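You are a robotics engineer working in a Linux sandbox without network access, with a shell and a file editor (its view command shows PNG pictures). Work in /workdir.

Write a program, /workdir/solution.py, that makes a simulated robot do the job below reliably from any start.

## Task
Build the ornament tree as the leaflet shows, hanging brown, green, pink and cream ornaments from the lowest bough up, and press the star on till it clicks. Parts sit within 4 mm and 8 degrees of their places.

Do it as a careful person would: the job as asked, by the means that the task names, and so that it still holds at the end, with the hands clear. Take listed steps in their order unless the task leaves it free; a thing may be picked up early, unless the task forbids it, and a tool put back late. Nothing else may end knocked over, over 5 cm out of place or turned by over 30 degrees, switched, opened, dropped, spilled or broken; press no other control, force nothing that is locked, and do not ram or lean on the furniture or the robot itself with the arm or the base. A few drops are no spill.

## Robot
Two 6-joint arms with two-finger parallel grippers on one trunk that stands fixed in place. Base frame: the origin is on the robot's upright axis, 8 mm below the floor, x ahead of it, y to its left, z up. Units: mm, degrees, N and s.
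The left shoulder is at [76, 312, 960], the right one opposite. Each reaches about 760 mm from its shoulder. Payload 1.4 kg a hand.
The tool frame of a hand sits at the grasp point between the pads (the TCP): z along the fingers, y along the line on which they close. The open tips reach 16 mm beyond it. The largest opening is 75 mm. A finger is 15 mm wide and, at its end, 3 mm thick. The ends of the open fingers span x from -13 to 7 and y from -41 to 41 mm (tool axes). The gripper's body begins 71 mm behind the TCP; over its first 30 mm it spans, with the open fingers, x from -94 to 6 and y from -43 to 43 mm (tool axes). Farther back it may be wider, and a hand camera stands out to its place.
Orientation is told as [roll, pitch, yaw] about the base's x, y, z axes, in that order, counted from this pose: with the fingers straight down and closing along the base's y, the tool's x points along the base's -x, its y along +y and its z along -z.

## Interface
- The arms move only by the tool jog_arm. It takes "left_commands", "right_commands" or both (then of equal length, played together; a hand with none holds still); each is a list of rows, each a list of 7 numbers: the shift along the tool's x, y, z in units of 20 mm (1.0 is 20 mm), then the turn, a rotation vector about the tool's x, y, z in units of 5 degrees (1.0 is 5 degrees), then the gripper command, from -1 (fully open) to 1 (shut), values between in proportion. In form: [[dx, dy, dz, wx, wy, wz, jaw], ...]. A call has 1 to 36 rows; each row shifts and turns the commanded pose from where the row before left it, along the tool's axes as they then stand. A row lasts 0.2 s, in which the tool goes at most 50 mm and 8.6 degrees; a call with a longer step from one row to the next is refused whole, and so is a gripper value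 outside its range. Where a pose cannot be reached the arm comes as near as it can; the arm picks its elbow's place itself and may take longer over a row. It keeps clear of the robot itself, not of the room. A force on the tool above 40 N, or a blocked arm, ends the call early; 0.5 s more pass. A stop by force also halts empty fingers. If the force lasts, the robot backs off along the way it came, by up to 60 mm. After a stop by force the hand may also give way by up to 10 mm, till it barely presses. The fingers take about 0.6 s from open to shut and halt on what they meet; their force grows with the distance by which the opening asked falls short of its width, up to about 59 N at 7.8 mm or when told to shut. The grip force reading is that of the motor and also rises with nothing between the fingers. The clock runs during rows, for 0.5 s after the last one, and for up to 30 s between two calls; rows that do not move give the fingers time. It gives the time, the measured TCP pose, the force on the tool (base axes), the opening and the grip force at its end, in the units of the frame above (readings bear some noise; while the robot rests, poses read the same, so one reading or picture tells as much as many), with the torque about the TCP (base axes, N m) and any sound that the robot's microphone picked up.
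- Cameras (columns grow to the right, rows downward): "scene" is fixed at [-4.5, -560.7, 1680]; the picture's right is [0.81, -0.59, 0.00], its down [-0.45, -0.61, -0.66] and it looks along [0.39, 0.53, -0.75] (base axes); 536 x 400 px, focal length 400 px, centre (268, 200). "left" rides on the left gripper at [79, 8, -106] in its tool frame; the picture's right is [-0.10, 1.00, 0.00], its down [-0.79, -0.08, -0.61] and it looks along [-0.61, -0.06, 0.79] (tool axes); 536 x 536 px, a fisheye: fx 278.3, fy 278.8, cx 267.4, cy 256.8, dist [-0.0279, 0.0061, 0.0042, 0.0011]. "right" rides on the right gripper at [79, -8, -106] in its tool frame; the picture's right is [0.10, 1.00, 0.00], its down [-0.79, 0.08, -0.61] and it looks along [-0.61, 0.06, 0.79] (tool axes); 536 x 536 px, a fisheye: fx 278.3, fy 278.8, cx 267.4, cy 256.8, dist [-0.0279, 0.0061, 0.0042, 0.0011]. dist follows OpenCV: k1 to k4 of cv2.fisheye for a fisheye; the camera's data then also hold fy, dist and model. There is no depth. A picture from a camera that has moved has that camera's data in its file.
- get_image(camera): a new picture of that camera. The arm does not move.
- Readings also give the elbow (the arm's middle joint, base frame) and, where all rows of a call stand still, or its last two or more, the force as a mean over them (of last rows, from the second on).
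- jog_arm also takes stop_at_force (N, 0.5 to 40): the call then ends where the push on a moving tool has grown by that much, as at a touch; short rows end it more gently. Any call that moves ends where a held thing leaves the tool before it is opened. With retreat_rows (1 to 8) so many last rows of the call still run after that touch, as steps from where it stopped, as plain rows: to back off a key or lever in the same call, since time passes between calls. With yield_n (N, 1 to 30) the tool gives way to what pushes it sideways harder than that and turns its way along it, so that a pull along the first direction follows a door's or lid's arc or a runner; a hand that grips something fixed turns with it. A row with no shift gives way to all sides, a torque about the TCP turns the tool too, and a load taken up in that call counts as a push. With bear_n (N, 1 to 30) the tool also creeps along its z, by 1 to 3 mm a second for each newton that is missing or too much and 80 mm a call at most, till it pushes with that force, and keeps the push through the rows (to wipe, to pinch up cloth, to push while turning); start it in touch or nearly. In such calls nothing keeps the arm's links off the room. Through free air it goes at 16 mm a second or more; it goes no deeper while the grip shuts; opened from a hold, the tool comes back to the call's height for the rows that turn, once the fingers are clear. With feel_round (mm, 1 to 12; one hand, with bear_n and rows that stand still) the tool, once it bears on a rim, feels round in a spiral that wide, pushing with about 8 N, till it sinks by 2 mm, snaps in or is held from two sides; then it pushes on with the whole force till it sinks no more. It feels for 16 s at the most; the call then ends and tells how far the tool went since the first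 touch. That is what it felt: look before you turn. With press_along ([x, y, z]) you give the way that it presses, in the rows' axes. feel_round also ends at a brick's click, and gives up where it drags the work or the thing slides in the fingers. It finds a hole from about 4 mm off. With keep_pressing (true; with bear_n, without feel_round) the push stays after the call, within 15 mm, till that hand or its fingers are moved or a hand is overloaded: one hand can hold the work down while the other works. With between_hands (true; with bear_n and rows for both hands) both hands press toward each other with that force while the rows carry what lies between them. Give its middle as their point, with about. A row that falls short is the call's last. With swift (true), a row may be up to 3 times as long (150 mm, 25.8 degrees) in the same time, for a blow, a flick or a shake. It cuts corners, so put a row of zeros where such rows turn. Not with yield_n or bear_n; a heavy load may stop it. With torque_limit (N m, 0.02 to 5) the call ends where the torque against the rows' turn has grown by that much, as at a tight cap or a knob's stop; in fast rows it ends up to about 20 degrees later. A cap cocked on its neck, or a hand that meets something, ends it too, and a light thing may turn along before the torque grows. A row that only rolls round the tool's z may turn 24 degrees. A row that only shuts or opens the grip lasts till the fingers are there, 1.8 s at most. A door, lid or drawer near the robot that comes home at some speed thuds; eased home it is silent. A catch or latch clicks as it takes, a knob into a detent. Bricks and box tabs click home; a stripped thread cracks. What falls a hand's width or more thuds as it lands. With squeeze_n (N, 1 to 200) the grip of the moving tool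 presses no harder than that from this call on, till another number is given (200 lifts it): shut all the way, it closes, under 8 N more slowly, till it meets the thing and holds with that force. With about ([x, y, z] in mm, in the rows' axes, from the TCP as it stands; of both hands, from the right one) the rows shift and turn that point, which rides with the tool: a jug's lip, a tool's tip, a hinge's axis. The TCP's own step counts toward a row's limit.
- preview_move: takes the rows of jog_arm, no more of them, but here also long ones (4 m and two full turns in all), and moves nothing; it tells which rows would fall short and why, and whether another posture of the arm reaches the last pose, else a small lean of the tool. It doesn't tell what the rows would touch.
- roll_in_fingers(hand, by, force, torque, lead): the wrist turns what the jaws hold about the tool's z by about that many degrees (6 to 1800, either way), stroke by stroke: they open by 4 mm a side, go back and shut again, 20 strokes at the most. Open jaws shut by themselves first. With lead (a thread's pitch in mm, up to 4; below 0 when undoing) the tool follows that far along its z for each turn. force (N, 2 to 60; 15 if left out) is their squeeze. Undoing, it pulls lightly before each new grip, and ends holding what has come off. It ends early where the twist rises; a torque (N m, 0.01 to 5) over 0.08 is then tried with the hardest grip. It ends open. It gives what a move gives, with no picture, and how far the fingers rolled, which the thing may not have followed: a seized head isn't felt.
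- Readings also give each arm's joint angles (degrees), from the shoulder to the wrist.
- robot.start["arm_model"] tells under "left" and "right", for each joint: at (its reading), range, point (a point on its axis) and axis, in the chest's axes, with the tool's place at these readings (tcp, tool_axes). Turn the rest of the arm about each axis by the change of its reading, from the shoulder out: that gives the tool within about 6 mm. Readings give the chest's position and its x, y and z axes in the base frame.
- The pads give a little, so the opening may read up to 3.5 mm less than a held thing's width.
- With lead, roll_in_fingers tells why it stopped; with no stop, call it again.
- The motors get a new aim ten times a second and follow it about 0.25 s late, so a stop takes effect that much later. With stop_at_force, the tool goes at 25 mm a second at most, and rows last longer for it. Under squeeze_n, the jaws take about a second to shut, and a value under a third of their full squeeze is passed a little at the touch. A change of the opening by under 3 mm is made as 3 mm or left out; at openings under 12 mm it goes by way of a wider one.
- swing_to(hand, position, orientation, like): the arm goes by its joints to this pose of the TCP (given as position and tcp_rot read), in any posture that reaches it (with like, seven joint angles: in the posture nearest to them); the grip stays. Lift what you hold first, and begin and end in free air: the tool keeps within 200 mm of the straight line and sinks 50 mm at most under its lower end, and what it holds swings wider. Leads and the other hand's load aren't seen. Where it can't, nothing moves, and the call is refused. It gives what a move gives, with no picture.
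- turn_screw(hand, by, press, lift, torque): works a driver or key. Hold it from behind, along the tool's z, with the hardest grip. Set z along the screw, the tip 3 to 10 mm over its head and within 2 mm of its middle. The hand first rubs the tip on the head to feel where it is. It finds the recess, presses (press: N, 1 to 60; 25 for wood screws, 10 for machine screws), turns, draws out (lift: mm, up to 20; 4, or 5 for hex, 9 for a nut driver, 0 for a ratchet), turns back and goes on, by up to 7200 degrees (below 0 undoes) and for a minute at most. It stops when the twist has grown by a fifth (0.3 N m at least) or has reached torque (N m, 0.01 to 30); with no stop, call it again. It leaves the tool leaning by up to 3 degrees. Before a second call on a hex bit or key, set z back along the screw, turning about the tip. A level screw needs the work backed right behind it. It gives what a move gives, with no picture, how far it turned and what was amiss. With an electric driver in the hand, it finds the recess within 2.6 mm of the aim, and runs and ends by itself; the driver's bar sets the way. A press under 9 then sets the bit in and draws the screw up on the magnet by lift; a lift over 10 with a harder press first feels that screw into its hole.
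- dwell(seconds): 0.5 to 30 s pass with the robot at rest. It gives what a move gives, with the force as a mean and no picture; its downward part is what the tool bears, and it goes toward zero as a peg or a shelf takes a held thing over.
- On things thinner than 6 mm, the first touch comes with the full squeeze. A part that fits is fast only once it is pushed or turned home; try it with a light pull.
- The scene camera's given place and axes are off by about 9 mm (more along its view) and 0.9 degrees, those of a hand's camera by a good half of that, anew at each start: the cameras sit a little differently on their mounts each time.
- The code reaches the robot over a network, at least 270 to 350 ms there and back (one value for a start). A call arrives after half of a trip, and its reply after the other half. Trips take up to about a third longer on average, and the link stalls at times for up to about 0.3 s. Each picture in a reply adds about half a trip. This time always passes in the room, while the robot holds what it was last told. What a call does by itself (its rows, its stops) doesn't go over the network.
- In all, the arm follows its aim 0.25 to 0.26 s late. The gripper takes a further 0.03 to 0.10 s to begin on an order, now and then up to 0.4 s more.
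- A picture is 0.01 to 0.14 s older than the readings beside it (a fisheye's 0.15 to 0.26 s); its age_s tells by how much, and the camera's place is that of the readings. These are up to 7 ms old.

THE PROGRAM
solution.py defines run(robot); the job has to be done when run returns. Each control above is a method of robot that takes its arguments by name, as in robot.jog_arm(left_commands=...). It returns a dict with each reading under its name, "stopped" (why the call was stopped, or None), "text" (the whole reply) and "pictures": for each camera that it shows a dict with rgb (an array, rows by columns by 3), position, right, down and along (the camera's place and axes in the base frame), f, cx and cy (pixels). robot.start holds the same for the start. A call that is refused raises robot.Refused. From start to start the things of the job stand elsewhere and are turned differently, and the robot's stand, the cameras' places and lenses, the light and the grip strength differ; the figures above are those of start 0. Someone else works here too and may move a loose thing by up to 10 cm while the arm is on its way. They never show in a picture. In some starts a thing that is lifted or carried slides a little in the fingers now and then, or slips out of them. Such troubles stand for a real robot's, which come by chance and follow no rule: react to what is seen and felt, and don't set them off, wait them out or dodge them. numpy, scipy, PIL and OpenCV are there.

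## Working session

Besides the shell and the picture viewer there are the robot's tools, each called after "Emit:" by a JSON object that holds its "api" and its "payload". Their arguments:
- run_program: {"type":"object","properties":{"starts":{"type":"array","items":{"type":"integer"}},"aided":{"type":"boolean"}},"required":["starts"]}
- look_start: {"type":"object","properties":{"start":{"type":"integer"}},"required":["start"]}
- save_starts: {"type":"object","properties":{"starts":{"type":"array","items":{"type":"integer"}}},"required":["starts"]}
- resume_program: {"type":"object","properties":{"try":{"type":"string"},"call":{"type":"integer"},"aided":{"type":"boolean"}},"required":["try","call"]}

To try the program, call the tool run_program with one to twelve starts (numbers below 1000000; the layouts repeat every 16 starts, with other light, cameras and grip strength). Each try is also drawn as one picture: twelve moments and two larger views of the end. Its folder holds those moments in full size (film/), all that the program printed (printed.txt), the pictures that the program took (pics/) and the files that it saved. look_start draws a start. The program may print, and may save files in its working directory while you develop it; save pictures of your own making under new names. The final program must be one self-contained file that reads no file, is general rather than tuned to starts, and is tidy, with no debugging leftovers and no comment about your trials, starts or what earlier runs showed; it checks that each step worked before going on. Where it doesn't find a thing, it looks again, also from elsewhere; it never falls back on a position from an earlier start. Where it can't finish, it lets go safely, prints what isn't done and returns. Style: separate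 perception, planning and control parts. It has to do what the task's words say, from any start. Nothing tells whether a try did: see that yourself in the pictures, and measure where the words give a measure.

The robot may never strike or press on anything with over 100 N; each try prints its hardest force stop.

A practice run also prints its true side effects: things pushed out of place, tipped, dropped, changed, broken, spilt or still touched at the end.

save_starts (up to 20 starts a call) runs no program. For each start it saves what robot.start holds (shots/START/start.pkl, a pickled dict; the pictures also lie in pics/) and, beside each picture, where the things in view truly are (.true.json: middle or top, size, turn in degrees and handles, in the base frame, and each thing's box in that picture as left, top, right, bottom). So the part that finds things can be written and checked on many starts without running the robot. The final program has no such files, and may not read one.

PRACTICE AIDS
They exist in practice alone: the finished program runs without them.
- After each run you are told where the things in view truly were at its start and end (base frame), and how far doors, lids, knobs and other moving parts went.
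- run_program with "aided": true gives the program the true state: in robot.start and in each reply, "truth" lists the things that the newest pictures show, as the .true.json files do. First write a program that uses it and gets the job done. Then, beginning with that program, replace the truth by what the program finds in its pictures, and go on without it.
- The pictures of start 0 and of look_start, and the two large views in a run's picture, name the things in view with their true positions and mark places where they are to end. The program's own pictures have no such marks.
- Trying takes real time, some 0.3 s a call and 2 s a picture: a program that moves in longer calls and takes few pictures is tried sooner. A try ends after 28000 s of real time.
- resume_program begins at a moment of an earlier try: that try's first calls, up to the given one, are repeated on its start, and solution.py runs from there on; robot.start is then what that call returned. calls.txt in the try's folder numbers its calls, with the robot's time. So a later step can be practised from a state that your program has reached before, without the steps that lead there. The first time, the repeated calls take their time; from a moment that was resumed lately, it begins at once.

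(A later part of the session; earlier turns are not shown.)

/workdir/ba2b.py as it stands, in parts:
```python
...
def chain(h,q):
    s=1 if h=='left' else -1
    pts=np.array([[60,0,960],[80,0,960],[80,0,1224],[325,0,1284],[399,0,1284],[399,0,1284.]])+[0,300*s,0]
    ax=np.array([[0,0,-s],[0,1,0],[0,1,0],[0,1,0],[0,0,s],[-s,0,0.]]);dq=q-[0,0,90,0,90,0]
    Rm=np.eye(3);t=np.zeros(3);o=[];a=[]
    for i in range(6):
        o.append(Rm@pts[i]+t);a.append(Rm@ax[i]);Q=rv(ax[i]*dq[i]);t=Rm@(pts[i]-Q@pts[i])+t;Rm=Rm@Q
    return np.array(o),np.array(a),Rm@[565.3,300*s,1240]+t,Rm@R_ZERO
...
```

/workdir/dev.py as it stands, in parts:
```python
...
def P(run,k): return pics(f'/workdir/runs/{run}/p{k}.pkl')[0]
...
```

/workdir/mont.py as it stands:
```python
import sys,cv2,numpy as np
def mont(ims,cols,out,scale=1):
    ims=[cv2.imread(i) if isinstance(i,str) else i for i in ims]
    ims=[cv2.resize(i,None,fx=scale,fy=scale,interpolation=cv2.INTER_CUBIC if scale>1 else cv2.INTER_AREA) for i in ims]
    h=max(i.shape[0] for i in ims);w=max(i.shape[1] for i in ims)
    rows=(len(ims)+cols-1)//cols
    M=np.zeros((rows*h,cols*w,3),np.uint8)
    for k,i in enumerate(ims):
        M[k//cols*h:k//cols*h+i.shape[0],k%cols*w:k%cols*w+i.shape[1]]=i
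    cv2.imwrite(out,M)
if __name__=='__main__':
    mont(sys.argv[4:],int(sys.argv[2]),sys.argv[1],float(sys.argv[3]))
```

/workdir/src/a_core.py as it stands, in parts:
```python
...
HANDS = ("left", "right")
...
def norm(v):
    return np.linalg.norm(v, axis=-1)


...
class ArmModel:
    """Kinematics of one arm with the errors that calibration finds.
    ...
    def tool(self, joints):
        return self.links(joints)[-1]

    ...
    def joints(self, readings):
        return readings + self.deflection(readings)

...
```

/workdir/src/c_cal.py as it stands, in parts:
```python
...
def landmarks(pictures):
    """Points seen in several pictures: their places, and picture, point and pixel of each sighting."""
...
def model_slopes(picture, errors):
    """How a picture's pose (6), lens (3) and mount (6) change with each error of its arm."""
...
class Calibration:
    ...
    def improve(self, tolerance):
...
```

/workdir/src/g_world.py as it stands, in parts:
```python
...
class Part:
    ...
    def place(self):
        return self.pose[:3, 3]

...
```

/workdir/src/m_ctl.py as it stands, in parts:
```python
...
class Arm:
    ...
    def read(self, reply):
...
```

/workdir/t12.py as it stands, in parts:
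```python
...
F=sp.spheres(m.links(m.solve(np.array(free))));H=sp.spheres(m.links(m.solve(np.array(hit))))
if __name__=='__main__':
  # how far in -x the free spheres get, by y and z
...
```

View /workdir/v/d.png

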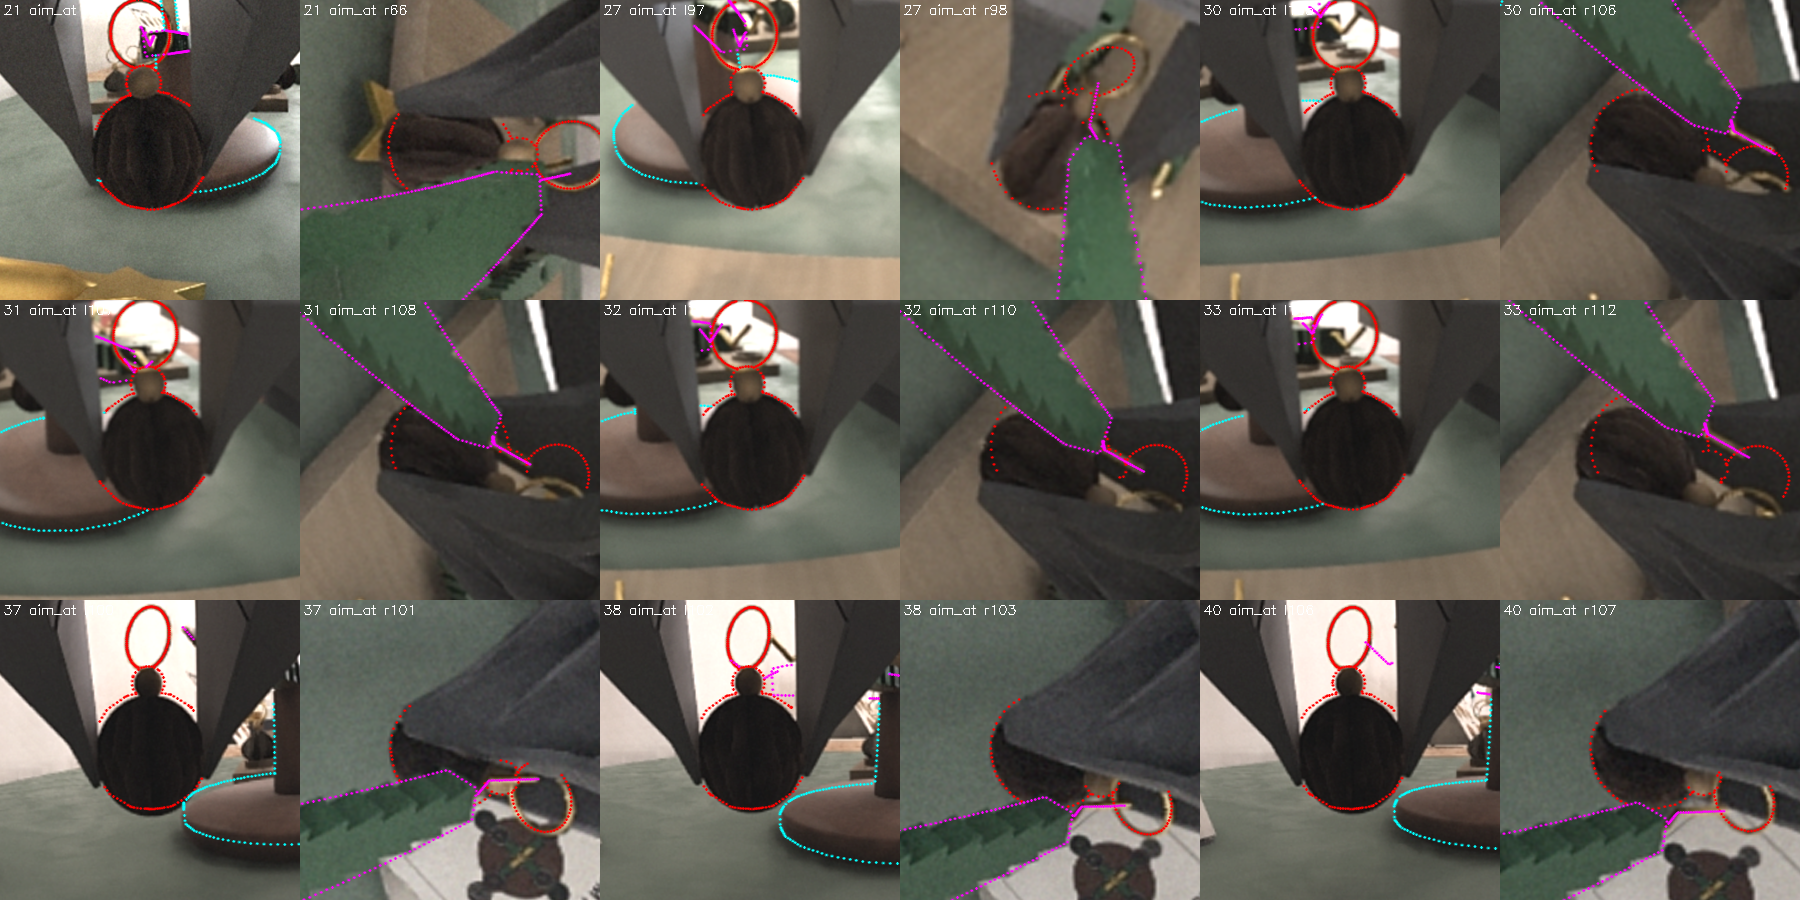

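```bash
cd /workdir && cat > t25.py <<'EOF'
exec(open('dev.py').read())
# landmarks over all pictures of a run
for run in sys.argv[1:]:
    n=len(glob.glob(f'runs/{run}/p[0-9]*.pkl'));A=[]
    for k in range(n):
        p=P(run,k)
        if all(q.hand!=p.hand or abs(q.readings-p.readings).max()>6 for q in A): A.append(p)
    A=A[:110];M={h:ArmModel(h,[p for p in A if p.hand==h][-1].errors) for h in HANDS}
    for p in A: p.place(M[p.hand])
    t0=time.time();L=landmarks(A);print(run,n,len(A),len(L[0]),np.bincount(L[1]),time.time()-t0)
    pickle.dump(([p.n for p in A],L),open(f'cal/L{run}.pkl','wb'))
EOF
(timeout 560 python3 t25.py 018_start22 018_start16 >o1 2>&1 & timeout 560 python3 t25.py 018_start44 018_start17 >o2 2>&1; wait; cat o1 o2 | tr -s ' \n' ' '); grep -h discord runs/018_*/log.txt | sed 's/.*discord//' | tr -d '[]' | awk '{d=sqrt($1*$1+$2*$2+$3*$3);h[int(d/2)]++}END{for(i=0;i<12;i++)printf "%d:%d ",2*i,h[i]}'
```

```text
018_start22 164 104 1397 [261 277 386 318 386 281 36 118 235 125 288 64 141 186 272 201 159 178 331 122 160 408 230 348 309 456 13 8 80 71 111 110 191 174 311 333 404 208 60 31 91 197 113 96 253 430 206 137 149 0 0 0 64 48 231 224 18 1 10 14 27 119 324 15 24 0 82 4 16 8 168 259 260 242 0 0 149 52 155 387 301 319 118 4 169 363 62 114 123 87 0 47 115 40 106 218 238 58 167 96 31 44 160 26] 128.666517496109 018_start16 67 58 1229 [249 286 319 223 341 158 110 142 120 145 220 89 145 167 180 211 63 79 280 64 107 353 240 98 200 196 11 21 40 171 249 130 0 174 86 105 176 149 57 67 38 0 57 65 172 36 9 0 0 0 49 127 47 74 86 0 38] 53.46190619468689 018_start44 248 110 1488 [111 333 302 213 314 258 53 152 179 94 165 35 130 170 186 58 54 123 238 134 76 294 125 90 37 83 2 85 0 108 65 89 15 116 68 0 117 47 33 254 223 231 94 131 124 106 61 128 112 6 102 2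 0 145 82 99 234 347 78 3 0 115 53 80 297 137 94 12 24 47 12 7 5 0 11 61 21 25 2 1 120 115 135 128 129 12 199 166 283 140 103 65 179 248 121 118 103 162 170 141 104 172 142 277 26 60 25 49 101 83] 115.07210040092468 018_start17 258 110 1229 [178 58 167 159 267 228 49 73 259 109 118 155 27 21 113 75 42 216 200 180 291 290 212 263 292 313 1 0 2 159 164 252 6 189 112 151 204 194 235 261 68 277 202 143 0 187 125 20 142 220 234 16 32 12 4 37 140 42 2 0 5 146 1 42 27 34 141 0 96 0 6 85 4 0 1 277 53 223 241 197 57 224 108 73 203 204 121 4 91 137 163 142 16 36 0 0 3 62 131 9 1 14 293 289 185 234 196 301 248] 114.68574333190918 0:61 2:63 4:32 6:12 8:2 10:1 12:1 14:2 16:0 18:0 20:0 22:0 
```

```bash
cd /workdir && cat > t26.py <<'EOF'
exec(open('dev.py').read())
import matplotlib;matplotlib.use('Agg')
EOF
python3 t26.py 2>&1 | tail -1; cat > t26.py <<'EOF'
exec(open('dev.py').read())
_fm=finger_misses
def finger_misses(ps,r): return _fm([p for p in ps if p.n<22],r)
class Big(Calibration):
    def __init__(self,pictures,models,L,js):
        self.pictures,self.models=pictures,models;self.places,self.view,self.point,self.seen=L
        count,size=len(pictures),self.SIZE
        spread=np.r_[ArmModel.SPREAD,ArmModel.SPREAD,np.tile(js,count)]
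        self.state=np.r_[models['left'].errors,models['right'].errors,np.zeros(6*count)]
        self.stiffness=np.diag(spread**-2.);self.pull=self.stiffness@np.r_[ArmModel.USUAL,ArmModel.USUAL,np.zeros(6*count)]
        self.chain=np.zeros((count,9,len(spread)))
        for k,p in enumerate(pictures):
            sl,f=model_slopes(p,models[p.hand].errors),HANDS.index(p.hand)*size
            self.chain[k,:,f:f+size]=sl[:9];self.chain[k,:6,2*size+6*k:2*size+6*k+6]=sl[:6,:6]
        for t in (12,8,6,4,3,2,1.5,1,1,.7,.7,.7): self.improve(t)
def big(run,js=(.12,.1,.1,.3,.3,.3)):
    ns,L=pickle.load(open(f'cal/L{run}.pkl','rb'));A=[P(run,k) for k in ns];M={h:ArmModel(h,[p for p in A if p.hand==h][-1].errors) for h in HANDS};M0=copy.deepcopy(M)
    for p in A: p.place(M[p.hand])
    return A,M0,M,Big(A,M,L,js)
if __name__=='__main__':
  for run in sys.argv[1:]:
    A,M0,M,C=big(run);D=C.state[2*C.SIZE:].reshape(-1,6);n=np.bincount(C.view,C.miss<1,len(A))
    print(run,np.median(C.miss).round(2))
    for h in HANDS:
        k=[i for i,p in enumerate(A) if p.hand==h and n[i]>25];R=np.array([A[i].readings for i in k])
        print(h,'resid',D[k].std(0),'tcp diff',np.percentile(norm((M[h].tool(M[h].joints(R))-M0[h].tool(M0[h].joints(R)))[:,:3,3]),[50,90,100]).round(1))
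        for m in (M0,M): print('  ',*(f'{a}{np.round(v,2 if a in "sag play lean" else 1)}' for a,v in m[h].error.items()))
    pickle.dump((np.array([p.readings for p in A]),[p.hand for p in A],[p.n for p in A],n,D,{h:M[h].errors for h in HANDS}),open(f'cal/D{run}.pkl','wb'))
EOF
(timeout 560 python3 t26.py 018_start22 018_start16 >o1 2>&1 & timeout 560 python3 t26.py 018_start44 018_start17 >o2 2>&1; wait; cat o1 o2 | tr -s ' ')
```

```text
ModuleNotFoundError: No module named 'matplotlib'
018_start22 0.39
left resid [0.09 0.07 0.04 0.15 0.09 0.17] tcp diff [3. 3.9 5.6]
 offset[ 0.3 -0.4 0.3 -3.5 -0.9 -0.7] sag[0.06 0.04 0.29 0.23] play[0.11 0.12] base[-6.7 4.9 -1.4] lean[ 0.07 -0.6 ] length[0.3 0.2 0.1] mount[ 8.6 -0.6 -6.8 0.4 0.2 -0.4] lens[-0.1 0.2 0.3]
 offset[ 0.6 0.1 -0.3 -3. -0.7 -0.7] sag[0.07 0.03 0.2 0.27] play[0.08 0.13] base[-6.2 5. 0.9] lean[0.05 0.02] length[ 0.5 0. -0.5] mount[ 8.5 -0.9 -6.6 0.4 0.2 -0.5] lens[-0.1 0.2 0.2]
right resid [0.08 0.03 0.03 0.08 0.09 0.1 ] tcp diff [3. 4.8 4.9]
 offset[-1.1 0.1 0.2 0.6 -2.7 3.1] sag[0.05 0.04 0.25 0.2 ] play[0.11 0.08] base[ 6.2 -3.5 -2.4] lean[-0.25 -0.64] length[-0.2 -0.1 -0. ] mount[11.6 1.2 -6.6 -0.1 0.4 0.3] lens[-0.1 -0.1 -0.1]
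 offset[-1.2 0.4 0.3 0.4 -2.8 3.1] sag[0.04 0.04 0.28 0.25] play[0.13 0.11] base[ 6. -4.5 -0.8] lean[-0.05 -0.03] length[ 0.5 -0.6 0.5] mount[11.5 1.3 -6.7 -0. 0.4 0.2] lens[0.1 0. 0.1]
018_start16 0.31
left resid [0.09 0.03 0.03 0.13 0.11 0.14] tcp diff [4.1 5.6 6.3]
 offset[-0.5 -0.2 0.1 2.2 2.6 1.7] sag[0.05 0.04 0.29 0.23] play[0.11 0.09] base[ 6.9 -2.2 -2.1] lean[ 0.06 -0.36] length[0.1 0.3 0.1] mount[-8.2 3.9 17.1 0.2 0.1 0.1] lens[-0.1 0.3 0.2]
 offset[-0.8 -0.1 0.1 2.4 2.6 1.9] sag[0.05 0.03 0.26 0.27] play[0.11 0.11] base[ 6.6 -2.3 -1.6] lean[0.01 0.16] length[-0.3 -0.5 -0.2] mount[-8.3 3.6 17.1 0.1 0.1 0. ] lens[-0.1 0. 0.2]
right resid [0.06 0.04 0.02 0.08 0.13 0.09] tcp diff [5.4 6. 6. ]
 offset[ 1. 0.1 -0.5 -3.1 0.5 -0.1] sag[0.04 0.04 0.3 0.21] play[0.11 0.1 ] base[-7.1 1.8 -0.2] lean[ 0.07 -0.71] length[ 0. 0. -0.1] mount[ 1.1 -0.2 3.4 -0.3 -0.5 0. ] lens[ 0. -0.1 -0.1]
 offset[ 1.3 0.1 0.4 -3.9 0.3 -0.3] sag[0.04 0.04 0.22 0.24] play[0.11 0.1 ] base[-6.9 1. 2.8] lean[-0.01 -0.16] length[0.3 0.1 0.2] mount[ 0.9 0.2 3.5 -0.2 -0.5 0.1] lens[-0. -0. -0.]
018_start44 0.34
left resid [0.1 0.04 0.03 0.08 0.1 0.09] tcp diff [4. 5.8 6.6]
 offset[ 0.6 0.6 -0.6 -2.3 0.7 -2.3] sag[0.03 0.04 0.26 0.21] play[0.11 0.11] base[-4.8 1.9 -0.8] lean[-0.03 -0.65] length[-0.3 0.1 0. ] mount[ 0.3 0.1 -1.4 0.3 -0. -0.3] lens[-0.1 0. 0. ]
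 offset[ 0.7 0.2 -0. -2.3 0.8 -2.2] sag[0.05 0.04 0.24 0.25] play[0.11 0.1 ] base[-4.7 2. 1.7] lean[ 0.01 -0.07] length[-0. 0.6 0.1] mount[ 0.1 -0.1 -1.1 0.2 0. -0.4] lens[0. 0.1 0.1]
right resid [0.06 0.02 0.01 0.1 0.09 0.11] tcp diff [3.2 4.1 4.8]
 offset[-0.5 0.2 0.2 0.6 -0.2 2.6] sag[0.04 0.04 0.24 0.21] play[0.11 0.1 ] base[ 4. -0.3 -2. ] lean[-0.09 -0.6 ] length[ 0.4 -0.1 0. ] mount[-1.6 -3.8 4.8 0. -0.4 -0.5] lens[-0.1 0.1 0. ]
 offset[-0.4 0.3 -0.2 1. -0.3 2.5] sag[0.04 0.04 0.27 0.25] play[0.11 0.11] base[ 4.9 -1.3 -0.4] lean[-0. 0.07] length[0.5 0.1 0.3] mount[-1.9 -3.5 4.7 0.2 -0.2 -0.4] lens[ 0. -0.1 0. ]
018_start17 0.44
left resid [0.08 0.04 0.02 0.08 0.1 0.12] tcp diff [3.4 5.1 5.6]
 offset[ 0.5 0.3 -0.2 -0.8 0.3 0.9] sag[0.04 0.04 0.28 0.24] play[0.11 0.13] base[-1.8 2.2 0.4] lean[-0. -0.37] length[ 0. 0.2 -0. ] mount[-7.1 0.4 3.1 0. -0.4 0.1] lens[-0. 0. -0.]
 offset[ 0.2 0.1 -0.3 -0.3 0.4 0.8] sag[0.04 0.04 0.26 0.26] play[0.11 0.11] base[-2.5 1.5 1.4] lean[0.08 0.07] length[0.3 0.4 0.1] mount[-7.2 0.3 3.1 0. -0.4 0.1] lens[0.2 0. 0.1]
right resid [0.09 0.04 0.02 0.09 0.1 0.09] tcp diff [3.9 4.8 5.6]
 offset[-1.6 0.5 -0.4 1.5 -3.3 -0.3] sag[0.05 0.04 0.26 0.22] play[0.11 0.11] base[ 1.1 -2.2 -2.3] lean[-0.29 -0.58] length[-0.1 -0.1 -0. ] mount[-2.7 -1.5 4.8 0.6 0. -0.8] lens[0. 0. 0.]
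 offset[-1.3 0.6 -0. 1.4 -3.6 -0.4] sag[0.04 0.03 0.22 0.27] play[0.11 0.11] base[ 2.6 -2.1 -0.3] lean[-0.08 -0.07] length[0.5 0.1 0.1] mount[-3. -1.4 4.5 0.7 0.2 -0.8] lens[ 0.3 -0.1 0. ]
```

```bash
cd /workdir && wc -l src/*.py
```

```text
   262 src/a_core.py
   143 src/b_cam.py
    57 src/base.py
   166 src/c_cal.py
   196 src/d_fit.py
     3 src/dog.py
    16 src/e1.py
    26 src/e2.py
    28 src/e3.py
    14 src/e4.py
    15 src/e5.py
    49 src/e6.py
    15 src/e7.py
    21 src/e8.py
   152 src/e_kit.py
   175 src/f_find.py
   174 src/g_world.py
   190 src/h_plan.py
   325 src/i_grasp.py
   120 src/m_ctl.py
    58 src/n_crew.py
   149 src/o_scout.py
   288 src/p_job.py
    57 src/x.py
    21 src/x12.py
    17 src/y1.py
  2737 total
```

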